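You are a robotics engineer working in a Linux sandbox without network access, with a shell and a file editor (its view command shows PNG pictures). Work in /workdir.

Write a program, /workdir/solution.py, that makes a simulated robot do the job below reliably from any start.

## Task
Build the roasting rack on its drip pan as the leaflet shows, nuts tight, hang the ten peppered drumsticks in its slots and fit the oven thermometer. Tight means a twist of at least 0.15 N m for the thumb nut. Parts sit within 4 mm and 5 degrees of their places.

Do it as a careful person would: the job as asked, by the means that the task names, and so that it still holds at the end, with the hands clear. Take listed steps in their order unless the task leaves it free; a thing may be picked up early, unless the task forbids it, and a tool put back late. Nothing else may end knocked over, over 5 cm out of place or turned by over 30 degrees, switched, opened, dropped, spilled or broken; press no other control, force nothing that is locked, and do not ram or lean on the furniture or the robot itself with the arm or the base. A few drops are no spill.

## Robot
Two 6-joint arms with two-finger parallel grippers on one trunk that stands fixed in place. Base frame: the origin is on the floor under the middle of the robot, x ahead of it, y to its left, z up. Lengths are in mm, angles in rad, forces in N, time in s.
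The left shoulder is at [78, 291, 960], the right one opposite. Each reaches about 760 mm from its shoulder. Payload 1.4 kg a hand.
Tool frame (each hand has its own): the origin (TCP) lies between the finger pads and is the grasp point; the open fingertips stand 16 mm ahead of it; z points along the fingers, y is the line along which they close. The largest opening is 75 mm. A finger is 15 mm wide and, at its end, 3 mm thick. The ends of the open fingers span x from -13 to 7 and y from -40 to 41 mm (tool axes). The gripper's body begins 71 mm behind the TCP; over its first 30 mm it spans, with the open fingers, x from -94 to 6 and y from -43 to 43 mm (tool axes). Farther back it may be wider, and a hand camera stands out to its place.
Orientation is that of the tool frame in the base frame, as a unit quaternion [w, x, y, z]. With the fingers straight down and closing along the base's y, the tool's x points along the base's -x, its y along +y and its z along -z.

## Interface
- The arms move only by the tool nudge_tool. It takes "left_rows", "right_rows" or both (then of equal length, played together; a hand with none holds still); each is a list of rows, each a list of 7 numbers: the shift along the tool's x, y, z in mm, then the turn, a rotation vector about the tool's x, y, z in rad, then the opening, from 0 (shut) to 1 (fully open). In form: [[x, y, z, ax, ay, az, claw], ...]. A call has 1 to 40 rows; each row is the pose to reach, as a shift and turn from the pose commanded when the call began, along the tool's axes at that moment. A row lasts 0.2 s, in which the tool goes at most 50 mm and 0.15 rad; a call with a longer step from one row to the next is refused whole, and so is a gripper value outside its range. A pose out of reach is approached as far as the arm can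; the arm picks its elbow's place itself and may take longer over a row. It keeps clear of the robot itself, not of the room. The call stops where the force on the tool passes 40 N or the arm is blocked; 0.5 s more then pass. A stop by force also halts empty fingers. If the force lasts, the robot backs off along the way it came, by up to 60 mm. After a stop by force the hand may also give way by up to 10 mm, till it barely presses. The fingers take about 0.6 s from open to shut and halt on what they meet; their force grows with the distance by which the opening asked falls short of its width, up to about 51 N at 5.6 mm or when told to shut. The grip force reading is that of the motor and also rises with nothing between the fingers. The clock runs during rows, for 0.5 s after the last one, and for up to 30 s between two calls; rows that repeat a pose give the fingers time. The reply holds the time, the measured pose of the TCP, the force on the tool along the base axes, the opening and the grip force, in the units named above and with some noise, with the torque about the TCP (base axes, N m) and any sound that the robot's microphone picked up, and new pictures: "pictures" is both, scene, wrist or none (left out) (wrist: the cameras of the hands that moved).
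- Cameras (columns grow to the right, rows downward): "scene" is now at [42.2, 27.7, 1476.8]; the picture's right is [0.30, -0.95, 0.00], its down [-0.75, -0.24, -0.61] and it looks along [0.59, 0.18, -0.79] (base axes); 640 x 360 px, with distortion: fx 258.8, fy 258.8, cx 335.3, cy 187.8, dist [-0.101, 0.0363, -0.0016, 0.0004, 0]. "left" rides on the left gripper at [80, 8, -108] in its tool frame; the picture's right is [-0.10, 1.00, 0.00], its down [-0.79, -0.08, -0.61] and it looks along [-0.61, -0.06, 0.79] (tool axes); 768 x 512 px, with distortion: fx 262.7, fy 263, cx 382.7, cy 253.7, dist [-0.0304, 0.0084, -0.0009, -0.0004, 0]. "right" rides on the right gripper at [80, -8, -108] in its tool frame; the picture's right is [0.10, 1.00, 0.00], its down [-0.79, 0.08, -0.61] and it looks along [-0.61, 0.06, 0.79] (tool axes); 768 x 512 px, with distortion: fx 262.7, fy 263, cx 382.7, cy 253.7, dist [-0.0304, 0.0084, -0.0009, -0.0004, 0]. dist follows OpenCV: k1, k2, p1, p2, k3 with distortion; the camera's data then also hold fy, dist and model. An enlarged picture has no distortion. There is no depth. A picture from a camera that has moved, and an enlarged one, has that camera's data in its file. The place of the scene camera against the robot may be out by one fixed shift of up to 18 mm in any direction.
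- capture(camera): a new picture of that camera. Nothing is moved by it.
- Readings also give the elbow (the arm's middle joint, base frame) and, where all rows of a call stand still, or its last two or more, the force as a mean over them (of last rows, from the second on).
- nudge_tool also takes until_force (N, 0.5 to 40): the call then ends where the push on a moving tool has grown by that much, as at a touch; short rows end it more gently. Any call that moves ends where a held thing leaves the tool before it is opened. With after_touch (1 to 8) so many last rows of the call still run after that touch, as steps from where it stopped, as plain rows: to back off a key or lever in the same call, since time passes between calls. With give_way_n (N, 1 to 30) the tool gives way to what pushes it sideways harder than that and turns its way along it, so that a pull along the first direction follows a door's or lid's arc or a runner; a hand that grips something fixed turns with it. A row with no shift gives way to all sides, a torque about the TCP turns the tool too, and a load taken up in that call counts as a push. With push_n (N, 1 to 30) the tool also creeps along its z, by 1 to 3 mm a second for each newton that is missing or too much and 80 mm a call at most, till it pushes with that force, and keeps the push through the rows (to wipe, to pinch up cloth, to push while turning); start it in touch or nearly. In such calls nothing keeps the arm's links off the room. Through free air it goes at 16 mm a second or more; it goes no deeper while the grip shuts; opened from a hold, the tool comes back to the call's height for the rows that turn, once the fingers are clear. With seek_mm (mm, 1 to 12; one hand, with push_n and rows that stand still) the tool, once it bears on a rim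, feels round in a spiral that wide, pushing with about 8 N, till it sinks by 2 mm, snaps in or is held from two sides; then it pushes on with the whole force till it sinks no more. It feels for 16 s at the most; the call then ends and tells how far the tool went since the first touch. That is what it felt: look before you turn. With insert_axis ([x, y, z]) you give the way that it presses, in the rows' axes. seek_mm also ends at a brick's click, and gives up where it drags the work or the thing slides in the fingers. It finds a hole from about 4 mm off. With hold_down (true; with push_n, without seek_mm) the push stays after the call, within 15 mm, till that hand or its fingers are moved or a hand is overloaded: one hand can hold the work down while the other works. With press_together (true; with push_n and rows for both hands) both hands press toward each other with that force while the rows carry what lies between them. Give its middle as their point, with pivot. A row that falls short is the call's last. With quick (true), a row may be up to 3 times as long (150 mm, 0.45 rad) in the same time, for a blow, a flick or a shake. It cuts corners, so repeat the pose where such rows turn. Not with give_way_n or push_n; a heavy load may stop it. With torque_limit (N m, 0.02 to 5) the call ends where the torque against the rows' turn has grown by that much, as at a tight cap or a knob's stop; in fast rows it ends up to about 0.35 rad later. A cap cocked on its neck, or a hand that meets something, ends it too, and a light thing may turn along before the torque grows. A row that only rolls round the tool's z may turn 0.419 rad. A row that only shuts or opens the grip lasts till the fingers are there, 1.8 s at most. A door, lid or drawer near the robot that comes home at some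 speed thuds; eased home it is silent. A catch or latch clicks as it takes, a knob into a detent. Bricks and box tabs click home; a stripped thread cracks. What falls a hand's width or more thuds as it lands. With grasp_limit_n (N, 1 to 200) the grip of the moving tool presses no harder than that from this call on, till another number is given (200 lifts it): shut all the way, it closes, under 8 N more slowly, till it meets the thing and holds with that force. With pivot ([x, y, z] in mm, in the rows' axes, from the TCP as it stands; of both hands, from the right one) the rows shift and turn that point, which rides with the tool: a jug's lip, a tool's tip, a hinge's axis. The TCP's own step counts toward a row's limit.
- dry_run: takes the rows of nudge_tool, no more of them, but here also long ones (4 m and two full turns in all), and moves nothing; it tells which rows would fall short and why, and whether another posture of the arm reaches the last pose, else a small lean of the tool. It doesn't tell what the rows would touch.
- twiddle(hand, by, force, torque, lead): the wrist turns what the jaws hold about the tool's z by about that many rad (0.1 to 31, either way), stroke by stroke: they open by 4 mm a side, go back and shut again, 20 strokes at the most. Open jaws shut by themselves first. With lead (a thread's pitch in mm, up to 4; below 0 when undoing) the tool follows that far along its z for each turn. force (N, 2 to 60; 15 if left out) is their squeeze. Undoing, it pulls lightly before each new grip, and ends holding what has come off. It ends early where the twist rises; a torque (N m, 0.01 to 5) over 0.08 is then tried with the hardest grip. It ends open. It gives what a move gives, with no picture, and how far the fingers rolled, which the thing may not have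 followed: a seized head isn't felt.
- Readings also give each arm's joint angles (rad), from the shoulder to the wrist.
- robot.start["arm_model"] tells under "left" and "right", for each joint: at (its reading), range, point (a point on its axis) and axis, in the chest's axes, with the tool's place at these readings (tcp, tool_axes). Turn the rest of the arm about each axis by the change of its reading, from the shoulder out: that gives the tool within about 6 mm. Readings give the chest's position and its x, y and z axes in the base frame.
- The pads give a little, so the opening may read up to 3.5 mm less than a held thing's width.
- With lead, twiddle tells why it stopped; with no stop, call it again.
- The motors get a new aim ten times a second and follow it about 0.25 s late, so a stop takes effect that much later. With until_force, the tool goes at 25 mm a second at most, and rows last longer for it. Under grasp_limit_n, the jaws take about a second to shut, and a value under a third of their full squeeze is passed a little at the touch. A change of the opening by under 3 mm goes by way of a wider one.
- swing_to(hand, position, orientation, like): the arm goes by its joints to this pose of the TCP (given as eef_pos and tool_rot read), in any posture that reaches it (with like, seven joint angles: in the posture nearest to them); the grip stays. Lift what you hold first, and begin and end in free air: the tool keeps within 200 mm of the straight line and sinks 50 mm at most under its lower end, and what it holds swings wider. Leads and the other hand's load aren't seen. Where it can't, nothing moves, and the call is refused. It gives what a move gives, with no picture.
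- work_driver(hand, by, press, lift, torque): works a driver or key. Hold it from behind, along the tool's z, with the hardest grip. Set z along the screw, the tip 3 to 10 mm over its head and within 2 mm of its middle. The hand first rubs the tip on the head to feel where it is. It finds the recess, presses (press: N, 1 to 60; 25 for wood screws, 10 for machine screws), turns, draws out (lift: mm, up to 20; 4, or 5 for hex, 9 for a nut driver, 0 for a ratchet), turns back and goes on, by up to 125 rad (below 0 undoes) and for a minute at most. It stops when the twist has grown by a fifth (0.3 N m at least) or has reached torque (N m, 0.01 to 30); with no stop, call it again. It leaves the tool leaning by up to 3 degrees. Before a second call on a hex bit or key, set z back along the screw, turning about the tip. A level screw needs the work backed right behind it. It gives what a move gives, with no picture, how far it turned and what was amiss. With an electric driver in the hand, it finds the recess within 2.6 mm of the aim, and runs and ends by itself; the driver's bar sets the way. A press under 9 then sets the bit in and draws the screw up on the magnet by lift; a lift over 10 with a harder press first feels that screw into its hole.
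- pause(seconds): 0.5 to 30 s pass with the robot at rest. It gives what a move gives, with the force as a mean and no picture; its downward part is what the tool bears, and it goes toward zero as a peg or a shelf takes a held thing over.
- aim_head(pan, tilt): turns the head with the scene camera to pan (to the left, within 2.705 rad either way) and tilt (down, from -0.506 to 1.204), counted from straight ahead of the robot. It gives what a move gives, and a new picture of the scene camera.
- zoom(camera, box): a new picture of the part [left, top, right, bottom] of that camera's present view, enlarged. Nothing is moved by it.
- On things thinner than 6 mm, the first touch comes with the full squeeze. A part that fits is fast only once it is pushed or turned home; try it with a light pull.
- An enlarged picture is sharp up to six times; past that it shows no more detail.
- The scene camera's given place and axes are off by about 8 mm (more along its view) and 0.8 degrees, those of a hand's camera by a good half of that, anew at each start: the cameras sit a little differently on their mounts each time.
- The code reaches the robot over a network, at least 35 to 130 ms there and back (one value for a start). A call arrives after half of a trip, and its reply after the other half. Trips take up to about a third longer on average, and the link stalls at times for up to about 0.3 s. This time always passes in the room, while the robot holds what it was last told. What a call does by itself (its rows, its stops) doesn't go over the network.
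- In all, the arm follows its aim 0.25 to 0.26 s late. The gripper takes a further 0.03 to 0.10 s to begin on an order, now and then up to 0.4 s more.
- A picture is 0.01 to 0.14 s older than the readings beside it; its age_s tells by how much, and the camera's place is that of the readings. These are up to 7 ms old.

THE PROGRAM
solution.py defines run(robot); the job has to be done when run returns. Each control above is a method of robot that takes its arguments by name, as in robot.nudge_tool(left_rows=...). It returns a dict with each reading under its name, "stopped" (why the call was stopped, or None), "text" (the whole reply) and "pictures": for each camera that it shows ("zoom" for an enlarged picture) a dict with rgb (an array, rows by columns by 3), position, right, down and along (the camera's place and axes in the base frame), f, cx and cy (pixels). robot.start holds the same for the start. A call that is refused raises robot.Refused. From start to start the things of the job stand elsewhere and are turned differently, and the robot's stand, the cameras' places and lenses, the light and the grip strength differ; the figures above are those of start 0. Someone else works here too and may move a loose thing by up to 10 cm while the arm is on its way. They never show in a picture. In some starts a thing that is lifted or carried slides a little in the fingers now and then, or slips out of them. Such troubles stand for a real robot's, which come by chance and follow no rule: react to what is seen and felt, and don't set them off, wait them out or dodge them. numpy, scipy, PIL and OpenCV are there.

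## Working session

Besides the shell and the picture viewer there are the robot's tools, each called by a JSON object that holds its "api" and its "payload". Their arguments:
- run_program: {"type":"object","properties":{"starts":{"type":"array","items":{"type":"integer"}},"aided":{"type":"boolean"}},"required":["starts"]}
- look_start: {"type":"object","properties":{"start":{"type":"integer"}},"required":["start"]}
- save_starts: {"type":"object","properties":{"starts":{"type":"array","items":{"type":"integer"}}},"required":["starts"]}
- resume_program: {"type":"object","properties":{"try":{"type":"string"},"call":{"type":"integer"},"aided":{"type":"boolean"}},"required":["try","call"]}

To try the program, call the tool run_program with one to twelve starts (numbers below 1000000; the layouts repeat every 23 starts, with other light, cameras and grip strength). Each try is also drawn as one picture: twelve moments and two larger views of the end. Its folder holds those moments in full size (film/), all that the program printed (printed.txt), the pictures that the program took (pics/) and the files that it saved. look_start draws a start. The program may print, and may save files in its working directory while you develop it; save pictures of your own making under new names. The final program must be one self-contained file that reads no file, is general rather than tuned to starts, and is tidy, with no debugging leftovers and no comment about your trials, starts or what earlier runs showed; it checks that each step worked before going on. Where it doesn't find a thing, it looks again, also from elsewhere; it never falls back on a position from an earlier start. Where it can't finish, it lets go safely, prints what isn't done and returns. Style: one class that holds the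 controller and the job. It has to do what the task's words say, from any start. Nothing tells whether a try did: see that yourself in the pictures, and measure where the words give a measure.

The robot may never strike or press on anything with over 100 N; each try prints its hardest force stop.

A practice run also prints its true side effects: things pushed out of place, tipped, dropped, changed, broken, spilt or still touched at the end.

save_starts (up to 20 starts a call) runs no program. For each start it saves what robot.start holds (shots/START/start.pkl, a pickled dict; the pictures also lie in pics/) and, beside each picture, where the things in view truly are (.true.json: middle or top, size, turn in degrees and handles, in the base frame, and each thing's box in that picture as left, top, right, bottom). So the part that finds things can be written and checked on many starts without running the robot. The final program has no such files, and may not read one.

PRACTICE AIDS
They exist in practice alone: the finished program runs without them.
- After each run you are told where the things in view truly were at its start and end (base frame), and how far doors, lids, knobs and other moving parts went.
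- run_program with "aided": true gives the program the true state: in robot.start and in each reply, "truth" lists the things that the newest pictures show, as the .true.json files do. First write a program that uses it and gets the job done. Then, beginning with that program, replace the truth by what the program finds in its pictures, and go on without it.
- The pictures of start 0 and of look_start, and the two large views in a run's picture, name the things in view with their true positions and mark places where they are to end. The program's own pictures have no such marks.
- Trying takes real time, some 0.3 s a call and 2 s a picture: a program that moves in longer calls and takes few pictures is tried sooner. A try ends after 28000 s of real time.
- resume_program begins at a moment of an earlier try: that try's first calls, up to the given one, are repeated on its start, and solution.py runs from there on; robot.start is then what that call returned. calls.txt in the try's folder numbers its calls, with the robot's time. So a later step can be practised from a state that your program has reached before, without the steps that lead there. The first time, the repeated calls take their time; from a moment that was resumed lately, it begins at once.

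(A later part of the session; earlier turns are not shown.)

View /tmp/a.png

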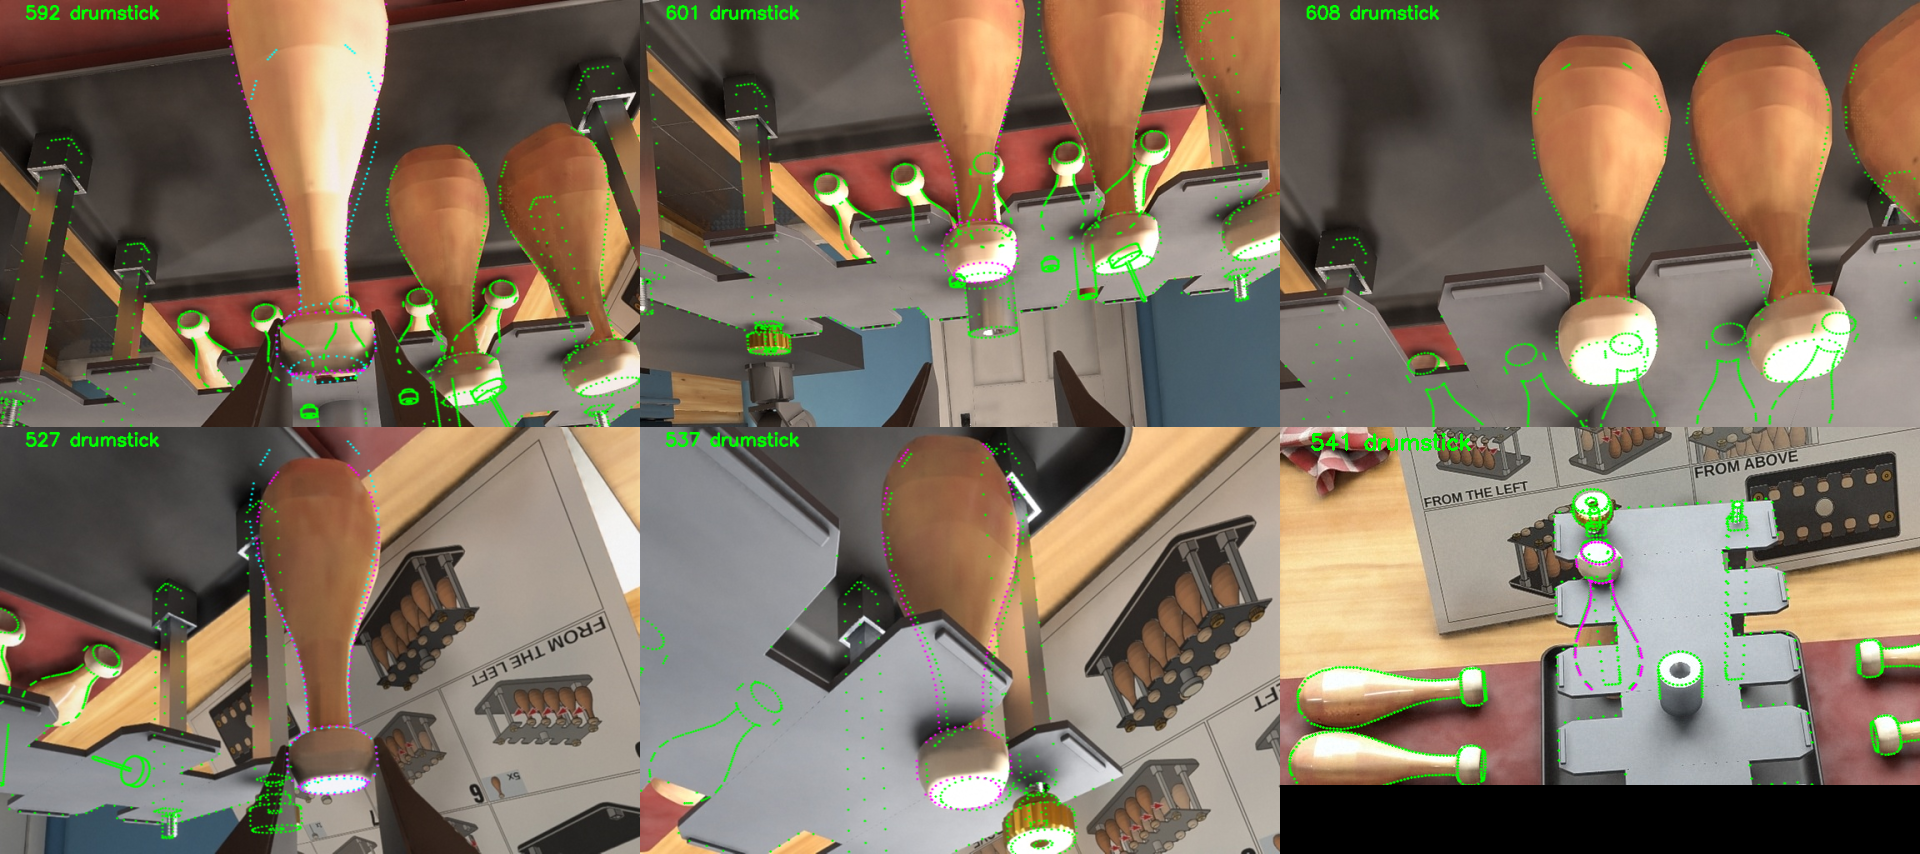

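```bash
cd /workdir/src; wc -l *.py; cat a_geo.py b_vis.py c_parts.py
```

```text
   261 a_geo.py
   184 b_vis.py
   320 c_parts.py
   285 d_arm.py
   248 e_look.py
   203 f_find.py
   384 g_handle.py
   141 h_job.py
     4 z_run.py
  2030 total
"""Builds the drumstick roaster: legs, plate, thumb nuts, drumsticks and thermometer.

All places are kept in the site frame: its origin lies on the floor under the middle of the drip
pan, x runs along the pan away from the robot and z points up. Lengths are in mm, angles in rad.
Every hand picture is matched to the edges of the kit, which keeps a model of each arm's errors
up to date; moves are planned through that model against boxes that stand for the things around.
"""
from contextlib import suppress
from types import SimpleNamespace as Record

import cv2
import numpy as np
from scipy.sparse.csgraph import dijkstra
from scipy.spatial.transform import Rotation

DEG = np.pi / 180
UP = np.array([0., 0., 1.])
HANDS = ("left", "right")

# The arm: six joints, mirrored so that both arms share one set of equations.
MIRROR = {"left": -1, "right": 1}
SHOULDER = {"left": np.array([60., 300., 960.]), "right": np.array([60., -300., 960.])}
JOINT_AXES = (2, 1, 1, 1, 0, 2)
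JOINT_OFFSETS = np.array([[0, 0, 0], [20, 0, 0], [0, 0, 264], [-60, 0, 245], [0, 0, 74], [0, 0, 0.]])
TOOL_OFFSET = np.array([44, 0, 166.3])
FOREARM, FOREARM_BEND = np.hypot(60, 245), np.arctan2(60, 245)
JOINT_LOW = np.array([-2.583, -1.535, FOREARM_BEND + 0.2, -1.535, -1.535, -2.059])
JOINT_HIGH = np.array([2.583, 2.059, 3.054, 1.535, 1.535, 2.059])
LINK_MASSES = ((1, 1.47, (0, 0, 132)), (2, 0.98, (-30, 0, 122)), (3, 0.47, (0, 0, 37)),
               (4, 0.4, (0, 0, 20)), (5, 0.5, (5, 0, 85)))
FULL_OPENING, JAW_ROOM, REGRASP_COST = 75.0, 16.0, 1.5
CAMERA_AXIS = np.array([-0.61, 0, 0.79])

# The arm's errors, as (usual value, spread). Per joint, in degrees: offset, sag per N m, slack
# that gravity takes up, slack behind the motor, and a part that changes from pose to pose.
# Then the shift of the shoulder, and the shift and turn of the camera on its mount.
ERROR_PRIOR = np.hstack([
    np.array([[0, -0.7, 0.7, 0.7, 0, 0], [1.0, 0.8, 0.8, 2.5, 1.5, 2.5]]) * DEG,
    np.array([[0, 0.07, -0.05, 0.5, 1, 0], [0, 0.02, 0.15, 0.3, 1.5, 0]]) * DEG,
    np.array([[0, 0, 0, 0.12, 0.15, 0.6], [0, 0, 0, 0.1, 0.25, 0.5]]) * DEG,
    np.array([[-0.14, -0.07, -0.03, -0.03, -0.1, -0.07], [0.04, 0.04, 0.03, 0.03, 0.04, 0.04]]) * DEG,
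    np.array([[0, 0, 0, 0, 0, 0], [0.07, 0.06, 0.08, 0.12, 0.15, 0.2]]) * DEG,
    [[0, 0, 0], [14, 12, 7]],
    [[0, 0, 0], [4, 4, 4]],
    np.array([[0, 0, 0], [0.5, 0.5, 0.5]]) * DEG])
PASSING, SHOULDER_SHIFT, MOUNT = slice(24, 30), slice(30, 33), slice(33, 39)

# Postures for measuring them: degrees aside from the pan, reach, height, and the lean, roll and tilt of the hand.
VIEWPOINTS = np.array([[0, 330, 1010, 5, 0, 0], [25, 380, 990, 12, 55, 0], [-5, 330, 990, 5, -50, 0],
                       [15, 470, 985, 40, 10, 0], [30, 330, 980, 0, 20, 25], [0, 400, 985, 20, -10, -20]])
HEAD = np.array([20., 0, 1480])

# The kit.
TABLE_TOP, MAT_TOP, PAN_FLOOR, PAN_RIM, SOCKET_TOP = 740.0, 749.8, 754.0, 768.8, 779.1
MAT_HALF, PAN_HALF, PLATE_HALF = (170, 440), (166.5, 92.5), (158, 70)
CORNERS = np.array([[143., 45], [143, -45], [-143, 45], [-143, -45]])
HOLES = np.c_[CORNERS, np.zeros(4)]
LEG_HALF, LEG_LENGTH, STUD_LENGTH = 6.0, 150.0, 16.0
PLATE_THICKNESS, BOSS_RADIUS, BOSS_HEIGHT = 3.0, 12.0, 27.0
PLATE_TOP = PAN_FLOOR + LEG_LENGTH + PLATE_THICKNESS
SLOTS, SLOT_SEAT = np.array([108., 54, 0, -54, -108]), 44.5
KNUCKLE, STEM_LENGTH = 8.0, 68.0
THREAD_LENGTH, NUT_HEIGHT, NUT_OPENING = 6.3, 15.0, 39.0
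TABLE = (-210, -590), (350, 520)
MAT_COLOUR = np.array([1.61, 1, 0.96])

# Turning a nut: the radius on which a fingertip circles on it and its push, then the squeeze of the last strokes,
# and the twist, in N m over the arm's own friction, that they must meet.
FINGERTIP = np.array([6., 0, 15.3])
CRANK_RADIUS, CRANK_PUSH, STROKE_SQUEEZE, TIGHT_TWIST = 7.5, 8.0, 35, 0.24
# The ground is taken to lie a little lower than it does, so that fingertips may brush it.
BRUSH, ATTEMPTS = 3.5, 8


def frame(origin=(0, 0, 0), axes=np.eye(3)):
    """Pose matrices from origins and axes, of which either may be a stack."""
    origin, axes = np.asarray(origin, float), np.asarray(axes, float)
    pose = np.zeros(np.broadcast_shapes(origin.shape[:-1], axes.shape[:-2]) + (4, 4))
    pose[..., :3, :3], pose[..., :3, 3], pose[..., 3, 3] = axes, origin, 1
    return pose


def inverse(pose):
    return np.linalg.inv(pose)


def placed(pose, points):
    return np.asarray(points, float) @ np.swapaxes(pose[..., :3, :3], -1, -2) + pose[..., None, :3, 3]


def turn(vector):
    vector = np.array(vector, float)
    return Rotation.from_rotvec(vector.reshape(-1, 3)).as_matrix().reshape(vector.shape + (3,))


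def turn_of(axes):
    return Rotation.from_matrix(axes).as_rotvec()


def spin(axis, angle):
    """Turns about the x, y or z axis."""
    i, j = (axis + 1) % 3, (axis + 2) % 3
    axes = np.zeros(np.shape(angle) + (3, 3))
    axes[..., axis, axis] = 1
    axes[..., i, i] = axes[..., j, j] = np.cos(angle)
    axes[..., j, i], axes[..., i, j] = np.sin(angle), -np.sin(angle)
    return axes


def shifted(pose, shift):
    return frame(pose[..., :3, 3] + shift, pose[..., :3, :3])


def nudged(pose, change):
    """The pose shifted, and turned about its own origin, along the outer axes."""
    return frame(pose[:3, 3] + change[:3], turn(change[3:6]) @ pose[:3, :3])


def difference(goal, pose):
    return np.r_[goal[:3, 3] - pose[:3, 3], turn_of(goal[:3, :3] @ pose[:3, :3].T)]


def between(start, goal, count):
    change = difference(goal, start)
    return np.array([nudged(start, change * k / count) for k in range(1, count + 1)])


def pointing(heading, lean):
    """Tool axes with level jaws: the fingers point down, leant forward along the heading."""
    return spin(2, heading) @ spin(1, np.pi - np.asarray(lean))


def heading_of(tool):
    return np.arctan2(-tool[0, 1], tool[1, 1])


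def unit(vectors):
    return vectors / np.maximum(np.linalg.norm(vectors, axis=-1, keepdims=True), 1e-9)


def grid(*values):
    return [column.ravel() for column in np.meshgrid(*values, indexing="ij")]


def link_frames(joints):
    """The frames of the six links and the tool, from the shoulder."""
    frames, pose = [], np.eye(4)
    for k in range(6):
        pose = pose @ frame(JOINT_OFFSETS[k], spin(JOINT_AXES[k], joints[..., k]))
        frames.append(pose)
    return frames + [pose @ frame(TOOL_OFFSET)]


def joints_for(tool):
    """The joint angles for tool poses given from the shoulder; NaN where out of reach."""
    wrist = tool[..., :3, 3] - tool[..., :3, :3] @ TOOL_OFFSET
    swing = np.arctan2(wrist[..., 1], wrist[..., 0])
    axes = spin(2, -swing) @ tool[..., :3, :3]
    pitch = (np.arctan2(axes[..., 0, 2], axes[..., 2, 2]) + np.pi / 4) % (2 * np.pi) - np.pi / 4
    out = np.hypot(wrist[..., 0], wrist[..., 1]) - 20 - 74 * np.sin(pitch)
    height = wrist[..., 2] - 74 * np.cos(pitch)
    cosine = (out ** 2 + height ** 2 - 264 ** 2 - FOREARM ** 2) / (2 * 264 * FOREARM)
    bend = np.arccos(np.where(np.abs(cosine) <= 1, cosine, np.nan))
    upper = np.arctan2(out, height) - np.arctan2(FOREARM * np.sin(bend), 264 + FOREARM * cosine)
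    elbow = bend + FOREARM_BEND
    return np.stack([swing, upper, elbow, pitch - upper - elbow, -np.arcsin(np.clip(axes[..., 1, 2], -1, 1)),
                     np.arctan2(axes[..., 1, 0], axes[..., 1, 1])], -1)


def joint_margin(joints):
    return np.nan_to_num(np.minimum(joints - JOINT_LOW, JOINT_HIGH - joints).min(-1), nan=-1)


def gravity_torques(joints, load):
    frames = link_frames(joints)
    torques = np.zeros(joints.shape)
    for link, mass, centre in LINK_MASSES + ((6, load, (0, 0, 0)),):
        centre = placed(frames[link], [centre])[..., 0, :]
        for k in range(min(link, 5) + 1):
            moment = np.cross(centre - frames[k][..., :3, 3], -9.81e-3 * mass * UP)
            torques[..., k] += (moment * frames[k][..., :3, JOINT_AXES[k]]).sum(-1)
    return torques


def friction_play(torques):
    """How far each joint trails its command while it moves."""
    return np.array([3, 4.5, 6, 8, 8, 7]) * 1e-3 + np.abs(torques) * np.array([0, 0.9, 0.9, 1.5, 0, 0]) * 1e-3


def load_lead(joints, load):
    """How far a load pulls each joint from its command."""
    return (gravity_torques(joints, 0) - gravity_torques(joints, load)) / np.array([150, 150, 130, 80, 40, 40])


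def balls_along(start, end, radius, count):
    return np.c_[np.linspace(start, end, count), np.full(count, radius)]


def gripper_balls(hand, opening):
    """Balls (x, y, z, radius) that fill the hand, in the tool frame."""
    balls = []
    for z, thickness, back, count in ((14, 3.4, -5, 3), (8, 4, -10, 3), (2, 5, -16, 4), (-5, 7, -22, 4),
                                      (-13, 9, -29, 4), (-22, 13, -37, 4), (-33, 18, -50, 4), (-52, 32, -92, 4)):
        radius = thickness / 2
        for y in (-opening / 2 - radius, opening / 2 + radius):
            balls.append(balls_along((6 - radius, y, z), (back + radius, y, z), radius, count))
    balls += [balls_along((-80, y, -84), (-8, y, -84), 17, 4) for y in (-30, 0, 30)]
    balls += [balls_along((-44, 0, -112), (-44, 0, -166), 32, 3), balls_along((-4, 0, -120), (64, 0, -120), 9, 6),
              [[85, -8 * MIRROR[hand], -116, 17]]]
    return np.vstack(balls)


ARM_BALLS = ((2, balls_along((-55, 0, 30), (-60, 0, 245), 42, 5)),
             (3, np.array([[0, 0, 37, 38], [-58, 0, 74, 40], [-20, 0, 74, 36]])))


def box(pose, half, radius=0.0):
    """An obstacle: a box of these half sizes, swollen by a radius."""
    extent = np.abs(pose[:3, :3]) @ half + radius
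    return Record(into=inverse(pose), half=np.array(half, float), radius=radius, low=pose[:3, 3] - extent, high=pose[:3, 3] + extent)


def corners_of(low, high):
    return np.array(grid(*zip(low, high)), float).T


def block(low, high, pose=np.eye(4)):
    low, high = np.array(low, float), np.array(high, float)
    return box(pose @ frame((low + high) / 2), (high - low) / 2)


def robot_boxes(chest):
    """The trunk and the neck, from a pose midway between the shoulders."""
    return [box(chest @ frame((-60, 0, -260)), (150, 380, 270)), box(chest @ frame((-60, 0, 240)), (90, 60, 400))]


def distances(points, boxes, most=75.0):
    """From each point, of a list or a stack of lists, to the nearest box."""
    nearest = np.full(points.shape[:-1], most)
    lists = points.reshape(-1, *points.shape[-2:])
    low, high = lists.min(0, initial=1e4) - most, lists.max(0, initial=-1e4) + most
    for each in boxes:
        near = ((high > each.low) & (low < each.high)).all(1)
        if near.any():
            excess = np.abs(points[..., near, :] @ each.into[:3, :3].T + each.into[:3, 3]) - each.half
            outside, deepest = np.maximum(excess, 0), np.maximum(np.maximum(excess[..., 0], excess[..., 1]), excess[..., 2])
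            gap = np.sqrt(np.einsum("...i,...i", outside, outside)) + np.minimum(deepest, 0) - each.radius
            nearest[..., near] = np.minimum(nearest[..., near], gap)
    return nearest


def in_sight(eye, points, boxes):
    """Which points no box hides from the eye."""
    if not len(boxes):
        return np.ones(len(points), bool)
    into, reach = np.array([each.into for each in boxes]), np.array([[each.half + each.radius] for each in boxes])
    start = placed(into, [eye])
    span = placed(into, points) - start + 1e-9
    first, second = (-reach - start) / span, (reach - start) / span
    enter, leave = np.minimum(first, second).max(2), np.maximum(first, second).min(2)
    return ~((enter < leave) & (leave > 0) & (enter < 1 - 4 / np.linalg.norm(span, axis=2))).any(0)

# Edges are arrays of rows (x, y, z, and the edge's direction there).

def line_edges(start, end, count):
    start, end = np.array(start, float), np.array(end, float)
    along = (np.arange(count)[:, None] + 0.5) / count
    return np.hstack([start + (end - start) * along, np.tile((end - start) / np.linalg.norm(end - start), (count, 1))])


def polygon_edges(corners, z, step):
    corners = np.c_[corners, np.full(len(corners), z)]
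    return np.vstack([line_edges(a, b, max(1, round(np.linalg.norm(b - a) / step)))
                      for a, b in zip(corners, np.roll(corners, -1, 0))])


def arc_edges(centre, radius, angles):
    outward = np.c_[np.cos(angles), np.sin(angles), np.zeros(len(angles))]
    return np.hstack([centre + radius * outward, np.cross(UP, outward)])


def ring_edges(centre, radius, count):
    return arc_edges(centre, radius, np.arange(count) * 2 * np.pi / count)


def rectangle_edges(centre, half, step, rounding=0):
    """The anticlockwise outline of a level rectangle."""
    edges = []
    for k in range(4):
        a, b = half if k % 2 == 0 else half[::-1]
        side = [line_edges((a, rounding - b, 0), (a, b - rounding, 0), max(2, round(2 * (b - rounding) / step)))]
        if rounding:
            side.append(arc_edges((a - rounding, b - rounding, 0), rounding, np.array([15, 45, 75]) * DEG))
        edges.append(edges_at(frame(centre, spin(2, k * np.pi / 2)), np.vstack(side)))
    return np.vstack(edges)


def edges_at(pose, edges):
    return np.concatenate([placed(pose, edges[:, :3]), edges[:, 3:] @ np.swapaxes(pose[..., :3, :3], -1, -2)], -1)


def faces(eye, edges):
    """For an anticlockwise level outline: where the wall under it faces the eye."""
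    return ((eye - edges[:, :3]) * np.cross(edges[:, 3:], UP)).sum(1) > 0


def plate_outline(step):
    """The plate's top face, with its middle at the origin."""
    side = [(-158, -70)]
    for x in SLOTS[::-1]:
        side += [(x - 13.5, -70), (x - 9, -62), (x - 9, -34), (x + 9, -34), (x + 9, -62), (x + 13.5, -70)]
    side = np.array(side + [(158, -70)])
    return polygon_edges(np.vstack([side, -side]), 0, step)


def camera_pose(picture):
    axes = np.array([picture["right"], picture["down"], picture["along"]], float).T
    return frame(picture["position"], Rotation.from_matrix(axes).as_matrix())


def make_view(picture, pose, gains=1.0):
    """An undistorted picture with its camera, and a soft copy with these gains on its colours."""
    image, focal = np.ascontiguousarray(picture["rgb"]), picture["f"]
    centre = np.array([picture["cx"], picture["cy"]], float)
    if picture.get("dist") is not None:
        ideal = np.array([[focal, 0, centre[0]], [0, focal, centre[1]], [0, 0, 1]])
        lens = ideal.copy()
        lens[1, 1] = picture.get("fy", focal)
        image = cv2.undistort(image, lens, np.array(picture["dist"], float), None, ideal)
    return Record(image=image, soft=cv2.GaussianBlur(image * np.float32(gains), (0, 0), 0.8), focal=focal, centre=centre,
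                  pose=pose, scale=max(1, focal / 263) ** 0.7, mask=np.zeros(image.shape[:2], np.uint8))


def project(view, points):
    local = (points - view.pose[:3, 3]) @ view.pose[:3, :3]
    return view.centre + view.focal * local[..., :2] / np.maximum(local[..., 2:], 1e-3)
< truncated lines 348-517 >
...ried):
        return 0.85 * np.exp(-np.linalg.norm(offsets - tried[:, None], axis=-1).max(-1) ** 4)

    return changes[np.argmax(chances(offsets[:300]) @ np.prod(1 - chances(np.array(misses)), 0))]


def golden(colour):
    return colour[..., 2] < 0.42 * colour[..., 1]


def grey(colour):
    return (colour[..., 1] > 0.85 * colour[..., 0]) & (colour[..., 2] > 0.85 * colour[..., 1])


def pale(colour):
    bright = colour[..., 1] > 0.6 * np.percentile(colour[..., 1], 99)
    return bright & (colour[..., 1] > 0.75 * colour[..., 0]) & (colour[..., 2] > 0.73 * colour[..., 1])


def red(colour):
    return (colour[..., 1] < 0.75 * colour[..., 0]) & (colour[..., 2] > 0.8 * colour[..., 1])


def holds_on(solids, grips, spins=(0,)):
    """Ways to hold a part, as tool poses in its frame, in runs of leans from 0 to 350 degrees.

    A grip is: which solid, the height on the axis, the width there, how far ahead of the TCP it lies, a cost,
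    and the degrees by which the jaws are tilted toward the part's axis, if they are."""
    rows, about, lean = grid(np.arange(len(grips)), np.array(spins) * DEG, np.arange(0, 360, 10) * DEG)
    solid, height, width, depth, cost, tilt = np.array([(*grip, 0)[:6] for grip in grips], float)[rows].T
    tools = frame(height[:, None] * UP, spin(0, tilt * DEG) @ pointing(about, lean)) @ frame(-depth[:, None] * UP)
    for k, tool in enumerate(tools):
        balls = gripper_balls("left", width[k] + 3)
        others = [box(frame((0, 0, z)), half, radius) for j, (z, half, radius) in enumerate(solids) if j != solid[k]]
        own = [box(frame((0, 0, z)), half, radius) for z, half, radius in solids]
        centres = placed(tool, balls[:, :3])
        gaps = np.where(balls[:, 2] < -60, distances(centres, own) - 4, distances(centres, others)) - balls[:, 3]
        cost[k] += np.inf if gaps.min() < 2 else 0
    return Record(tools=tools, heights=height, widths=width, costs=cost)


def planned(part, hold, tool, end, place, final):
    """A move: a part is taken at a tool pose and brought, at another, to a place. The holds of both hands are counted through."""
    holds = part.kind.holds
    hand, hold = divmod(hold, len(holds.costs))
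    return Record(part=part, hand=HANDS[hand], height=holds.heights[hold], width=holds.widths[hold],
                  tool=tool, end=end, place=place, final=final)


def kind_of(name, solids, grips=((0, 0, 0, 0, 0),), spins=(0,), **traits):
    usual = dict(count=1, alike=24, landmark=0, squeeze=200, lift=40, play=0.04, depth=16, hover=16, tolerance=4)
    return Record(name=name, solids=solids, holds=holds_on(solids, grips, spins), **{**usual, **traits})


# outline: its edges as seen from a place. solids: swollen boxes (height of the middle, half sizes, swelling).
# tint: a colour that makes up the share 'tinted' within reach of the height 'middle' on its axis; busy: the reach
# within which it shows edges. rests: the tilts, in degrees, at which it can lie, with the height of that middle and
# the headings that look different; wobble: how far off such a tilt it may be. alike: into how many like sectors a
# turn about its axis falls. landmark: one in how many of its edges helps to place a camera while it is loose.
# squeeze and lift: the force and the height with which it is picked up; play: how far it may turn in the fingers.
# depth: how far it slips into its place; mouth: the edges of what it slips into or over; hover: the gap from which
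# it is lined up. doubt: the spread of its pose once it is in its place; tolerance: how far off that it may be seen.
LEG = kind_of("leg", count=4, outline=leg_edges, solids=((75, (6, 6, 75), 0.5), (156, (0, 0, 7), 2)),
              tint=grey, middle=148, reach=6, tinted=0.2, busy=5, landmark=1,
              rests=((0, 148, range(0, 90, 15)), (90, 6, range(0, 360, 5))), wobble=0.008, alike=4,
              grips=((0, 115, 12, 6, 0), (0, 100, 12, 11, 0.5)), weight=0.15, lift=72,
              depth=SOCKET_TOP - PAN_FLOOR, mouth=socket_edges, hover=38, doubt=(1.5, 1.5, 2, 0.008, 0.008, 0.02), tolerance=7)
PLATE = kind_of("plate", outline=plate_edges, solids=((-1.5, (156, 68, 0), 2), (12, (0, 0, 4), 12)),
                tint=grey, middle=0, reach=60, tinted=0.75, busy=8, landmark=1,
                rests=((0, 14, range(0, 180, 3)),), wobble=0.008, alike=2,
                grips=((1, 16, 24, 6, 0),), spins=range(0, 180, 45), weight=0.8, doubt=(0.7, 0.7, 2, 0.012, 0.012, 0.005))
NUT = kind_of("nut", count=4, solids=((7.5, (4, 4, 0), 8),),
              outline=turned(((0, 7), (5, 7), (5, 11.7), (14, 11.7), (15, 11)), ((0, 3.2), (0, 7), (5.5, 11.7), (15, 11), (15, 3.2))),
              tint=golden, middle=10, reach=10, tinted=0.06, busy=8,
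              rests=((0, 10, [0]), (90, 12, range(0, 360, 20)), (180, 5, [0]), (43, 12, range(0, 360, 20))), wobble=0.04,
              grips=((0, 10, 24, 9, 0), (0, 10, 24, 11.5, 1.2), (0, 10, 24, 14, 3), (0, 7.5, 15, 9, 4, 90), (0, 7.5, 15, 9, 4, -90)),
              weight=0.03, depth=6.7, mouth=turned(((-13, 2.85), (-1, 2.85), (0, 2.2)), ((-13, 4), (0, 2.2))),
              doubt=(1.0, 1.0, 1.5, 0.003, 0.003, 0.01))
DRUMSTICK = kind_of("drumstick", count=10,
                    outline=turned(((-114, 8), (-108, 16.7), (-98, 21.4), (-86, 23.4), (-74, 22.2), (-62, 18.7), (-48, 14), (-34, 9.5),
                                    (-22, 7.4), (-8, 6.9), (-1, 7), (0, 11), (3.5, 14.2), (11.7, 14.2), (16, 10.5)),
                                   ((-114, 8), (0, 11), (16, 10.5)), 0.855),
                    solids=((8, (4, 4, 0), 9), (-20, (0, 0, 16), 7), (-55, (0, 0, 5), 15), (-86, (0, 0, 5), 22)),
                    tint=pale, middle=-80, reach=12, tinted=0.5, busy=16, landmark=5,
                    rests=((93, 18.5, range(0, 360, 6)),), wobble=0.02,
                    grips=((0, KNUCKLE, 28, 8, 0),), weight=0.1, squeeze=4.5, lift=6, play=0.12,
                    doubt=(2.5, 2.5, 0.4, 0.012, 0.012, 0.25), tolerance=2.8)
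THERMOMETER = kind_of("thermometer", solids=((33, (0, 0, 31), 2.5), (73, (13, 13, 0), 7)),
                      outline=turned(((0, 0.5), (4, 2), (66, 2), (68, 22), (80, 22)), ((68, 22), (80, 22))),
                      tint=grey, middle=73, reach=22, tinted=0.05, busy=14,
                      rests=((72, 23, range(0, 360, 8)), (90, 22, range(0, 360, 8)), (180, 7, [0]), (63, 28, range(0, 360, 8)),
                             (160, 13, range(0, 360, 30))), wobble=0.05,
                      grips=((1, 74, 44, 6, 0), (1, 74, 44, 12, 0.8), (0, 55, 4, 12, 2), (0, 45, 4, 9, 0.5), (0, 25, 4, 9, 1),
                             (0, 8, 4, 11, 3), (0, 8, 4, 11, 6, 20), (0, 8, 4, 11, 6, -20)),
                      weight=0.04, lift=80,
                      depth=STEM_LENGTH, mouth=turned(((-BOSS_HEIGHT, BOSS_RADIUS), (0, BOSS_RADIUS)), ((0, BOSS_RADIUS), (0, 2.6))),
                      hover=14, doubt=(0.8, 0.8, 2.5, 0.02, 0.02, 0.01))
POST = kind_of("post", outline=turned(((0, 12), (70, 12)), ((70, 12), (70, 3.5))), solids=((32, (3, 3, 28), 10),),
               tint=red, middle=68, reach=8, tinted=0.3, busy=8, landmark=3, rests=((0, 68, [0]),), wobble=0.005)

# The leaflet's steps: each part with its place on the pan.
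STEPS = ([(LEG, (*corner, PAN_FLOOR)) for corner in CORNERS] + [(PLATE, (0, 0, PLATE_TOP))]
         + [(NUT, (*corner, PLATE_TOP)) for corner in CORNERS]
         + [(DRUMSTICK, (x, y, PLATE_TOP)) for y in (SLOT_SEAT, -SLOT_SEAT) for x in SLOTS]
         + [(THERMOMETER, (0, 0, PLATE_TOP + BOSS_HEIGHT - STEM_LENGTH))])


def resting_spread(kind):
    return np.diag([3.5, 3.5, 1.0, kind.wobble, kind.wobble, 0.07]) ** 2


def part_edges(kind, pose, eye, step):
    return edges_at(pose, kind.outline(placed(inverse(pose), [eye])[0], step))


def part_boxes(kind, pose):
    return [box(pose @ frame((0, 0, z)), half, radius) for z, half, radius in kind.solids]


def part_balls(kind, pose):
    balls = []
    for z, half, radius in kind.solids:
        slim = max(half[:2]) < 8
        spans = [np.zeros(1) if slim and axis < 2 else np.linspace(-size, size, int(np.ceil(size / (6 if slim else 14))) + 1)
                 for axis, size in enumerate(half)]
        centres = placed(pose, np.array(grid(*spans)).T + z * UP)
        balls.append(np.c_[centres, np.full(len(centres), radius + slim * 1.2 * half[0])])
    return np.vstack(balls)


def surroundings(kind, pose, margin):
    """Points that enclose a part, with a margin."""
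    balls = part_balls(kind, pose)
    return (balls[:, None, :3] + np.vstack([np.eye(3), -np.eye(3)]) * (balls[:, None, 3:] + margin)).reshape(-1, 3)


def knuckle_of(poses):
    return poses[..., :3, 3] + KNUCKLE * poses[..., :3, 2]


def hanging(knuckles, across):
    """The poses of drumsticks that swing down from their knuckles about these axes."""
    forward = unit(np.cross(across, UP))
    axes = np.stack([forward, across, np.cross(forward, across)], -1)
    return frame(knuckles - KNUCKLE * axes[..., 2], axes)


def knuckle_holds(knuckles, headings, leans):
    return frame(knuckles, pointing(headings, leans)) @ frame((0, 0, -8))


def nut_holds(nut, headings, lean):
    """Tool poses round an upright nut, at which the fingertips stay just above its underside."""
    return frame(nut[:3, 3] + (5 + 7 * np.cos(lean) + 8 * np.sin(lean)) * UP, pointing(headings, lean)) @ frame((2, 0, -9))


def middle_of(kind, poses):
    return poses[..., :3, 3] + kind.middle * poses[..., :3, 2]


def posed(kind, middles, axes):
    return frame(middles - kind.middle * axes[..., 2], axes)


def moved_about_middle(kind, pose, change):
    return posed(kind, middle_of(kind, pose) + change[..., :3], turn(change[..., 3:]) @ pose[..., :3, :3])


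def pose_scores(view, field, kind, poses, step=5):
    """How well the part, at each of these poses, explains edges in the view."""
    eyes = ((view.pose[:3, 3] - poses[:, :3, 3])[:, None] @ poses[:, :3, :3])[:, 0]
    sectors = np.round(5 * eyes / np.linalg.norm(eyes, axis=1)[:, None]) @ [1, 16, 256]
    scores = np.zeros(len(poses))
    for sector in np.unique(sectors):
        group = sectors == sector
        scores[group] = edge_scores(view, field, edges_at(poses[group], kind.outline(eyes[group].mean(0), step)))
    return scores


def fit_part(views, kind, pose, spread, boxes=(), reaches=(5, 3, 2)):
    """Fits a part's pose, of which the spread is given about its middle, to its edges in the views."""
    outlines = {}
    for view in views:
        edges = kind.outline(placed(inverse(pose), [view.pose[:3, 3]])[0], 2.5)
        outlines[id(view)] = edges[in_sight(view.pose[:3, 3], placed(pose, edges[:, :3]), boxes)]
    fit = fit_edges(views, lambda change, view: edges_at(moved_about_middle(kind, pose, change), outlines[id(view)]), spread, reaches)
    fit.pose = moved_about_middle(kind, pose, fit.values)
    return fit


def apart(kind, poses, scores, gap, most):
    """The best poses, no two of which are alike."""
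    ends = np.hstack([middle_of(kind, poses), 30 * poses[:, :3, 2]])
    chosen, scores = [], scores.copy()
    while len(chosen) < most and scores.max(initial=-1) > 0:
        chosen.append(np.argmax(scores))
        scores[np.linalg.norm(ends - ends[chosen[-1]], axis=1) < gap] = -1
    return poses[chosen]


def search(view, kind, spots, rests, random, most):
    """Parts that rest in these ways at any of these spots on the ground, as fits, the best first."""
    if not len(spots):
        return []
    scale = view.focal / np.median(np.linalg.norm(spots - view.pose[:3, 3], axis=1))
    field, shown = edge_field(view.soft, max(1, 0.9 * scale)), view.mask == 0
    tinted = cv2.GaussianBlur((kind.tint(view.soft + 4) & shown).astype(np.float32), (0, 0), kind.reach * scale / 2)
    busy = cv2.GaussianBlur(np.linalg.norm(field, axis=2) * shown, (0, 0), kind.busy * scale)
    likely = ((tinted > kind.tinted) & (busy > 0.03 + 0.5 / kind.busy)).astype(np.uint8)
    poses = []
    for tilt, height, headings in rests:
        pixels = project(view, spots + height * UP)
        middles = spots[(sample(likely, pixels) > 0) & in_view(view, pixels)] + height * UP
        poses += [posed(kind, middles, spin(2, heading * DEG) @ spin(1, tilt * DEG)) for heading in headings]
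    poses = np.concatenate(poses)
    if not len(poses):
        return []
    poses = apart(kind, poses, pose_scores(view, edge_field(view.soft, 2 * scale), kind, poses, 9), 14, 6 * most + 24)
    for size in (1, 0.5):
        tried = moved_about_middle(kind, poses[:, None], size * random.normal(size=(len(poses), 40, 6)) * [2, 2, 0, 0, 0, 0.05])
        scores = pose_scores(view, field, kind, tried.reshape(-1, 4, 4)).reshape(-1, 40)
        poses = tried[np.arange(len(poses)), scores.argmax(1)]
    fits = [fit_part([view], kind, pose, resting_spread(kind), (), (3, 2, 2)) for pose in apart(kind, poses, scores.max(1), 10, 2 * most + 6)]
    for fit in fits:
        fit.score = pose_scores(view, field, kind, fit.pose[None], 2.5)[0]
    return sorted(fits, key=lambda fit: -fit.score)


def refit(view, kind, pose, spread, boxes, random):
    """Fits a part that should be near a pose, also if it is some way off."""
    fit = fit_part([view], kind, pose, spread, boxes)
    for stages in (((2, 3), (0.8, 2), (0.4, 1.2)), ((5, 5), (2, 3), (0.8, 2), (0.4, 1.2))):
        if fit.share < 0.85:
            changes = np.zeros((1, 6))
            for size, blur in stages:
                changes = changes[random.integers(len(changes), size=800)] + size * random.multivariate_normal(np.zeros(6), spread, 800)
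                scores = pose_scores(view, edge_field(view.soft, blur * view.scale), kind, moved_about_middle(kind, pose, changes))
                changes = changes[np.argsort(-scores)[:20]]
            second = fit_part([view], kind, moved_about_middle(kind, pose, changes[0]), 2 * spread, boxes, (4, 3, 2))
            fit = second if second.share > fit.share + 0.07 else fit
    return fit


def find_leaflet(view):
    """The pose of the leaflet, a grey card that leans back on the yellow wood behind the mat."""
    x, y, yaw = grid(np.arange(195, 300, 4), np.arange(-120, 121, 4), np.arange(-21, 22, 1.5) * DEG)
    poses = frame(np.c_[x, y, np.full(len(x), TABLE_TOP + 2)], spin(2, yaw) @ spin(1, -60 * DEG))
    field = edge_field(np.log(view.soft + 10) @ np.float32([[150], [0], [-150]]), 1.5)
    return poses[np.argmax(edge_scores(view, field, edges_at(poses, rectangle_edges((148, 0, 0), (148, 210), 30))))]


def finger_boxes(opening):
    """The fingers, in the tool frame."""
    return [block((back, side * (opening / 2 + 1) - (side < 0) * thick, low), (7, side * (opening / 2 + 1) + (side > 0) * thick, high))
            for side in (-1, 1) for low, high, back, thick in ((0, 15, -12, 3), (-15, 0, -25, 6), (-40, -15, -45, 12))]


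RACK = corners_of((-170, -95, PAN_FLOOR), (170, 95, PLATE_TOP + 20))
UNSEEN = ("ground", "pan", "leaflet", "robot", "unexplored")
FIXTURES = UNSEEN + ("holders", "sockets")
```

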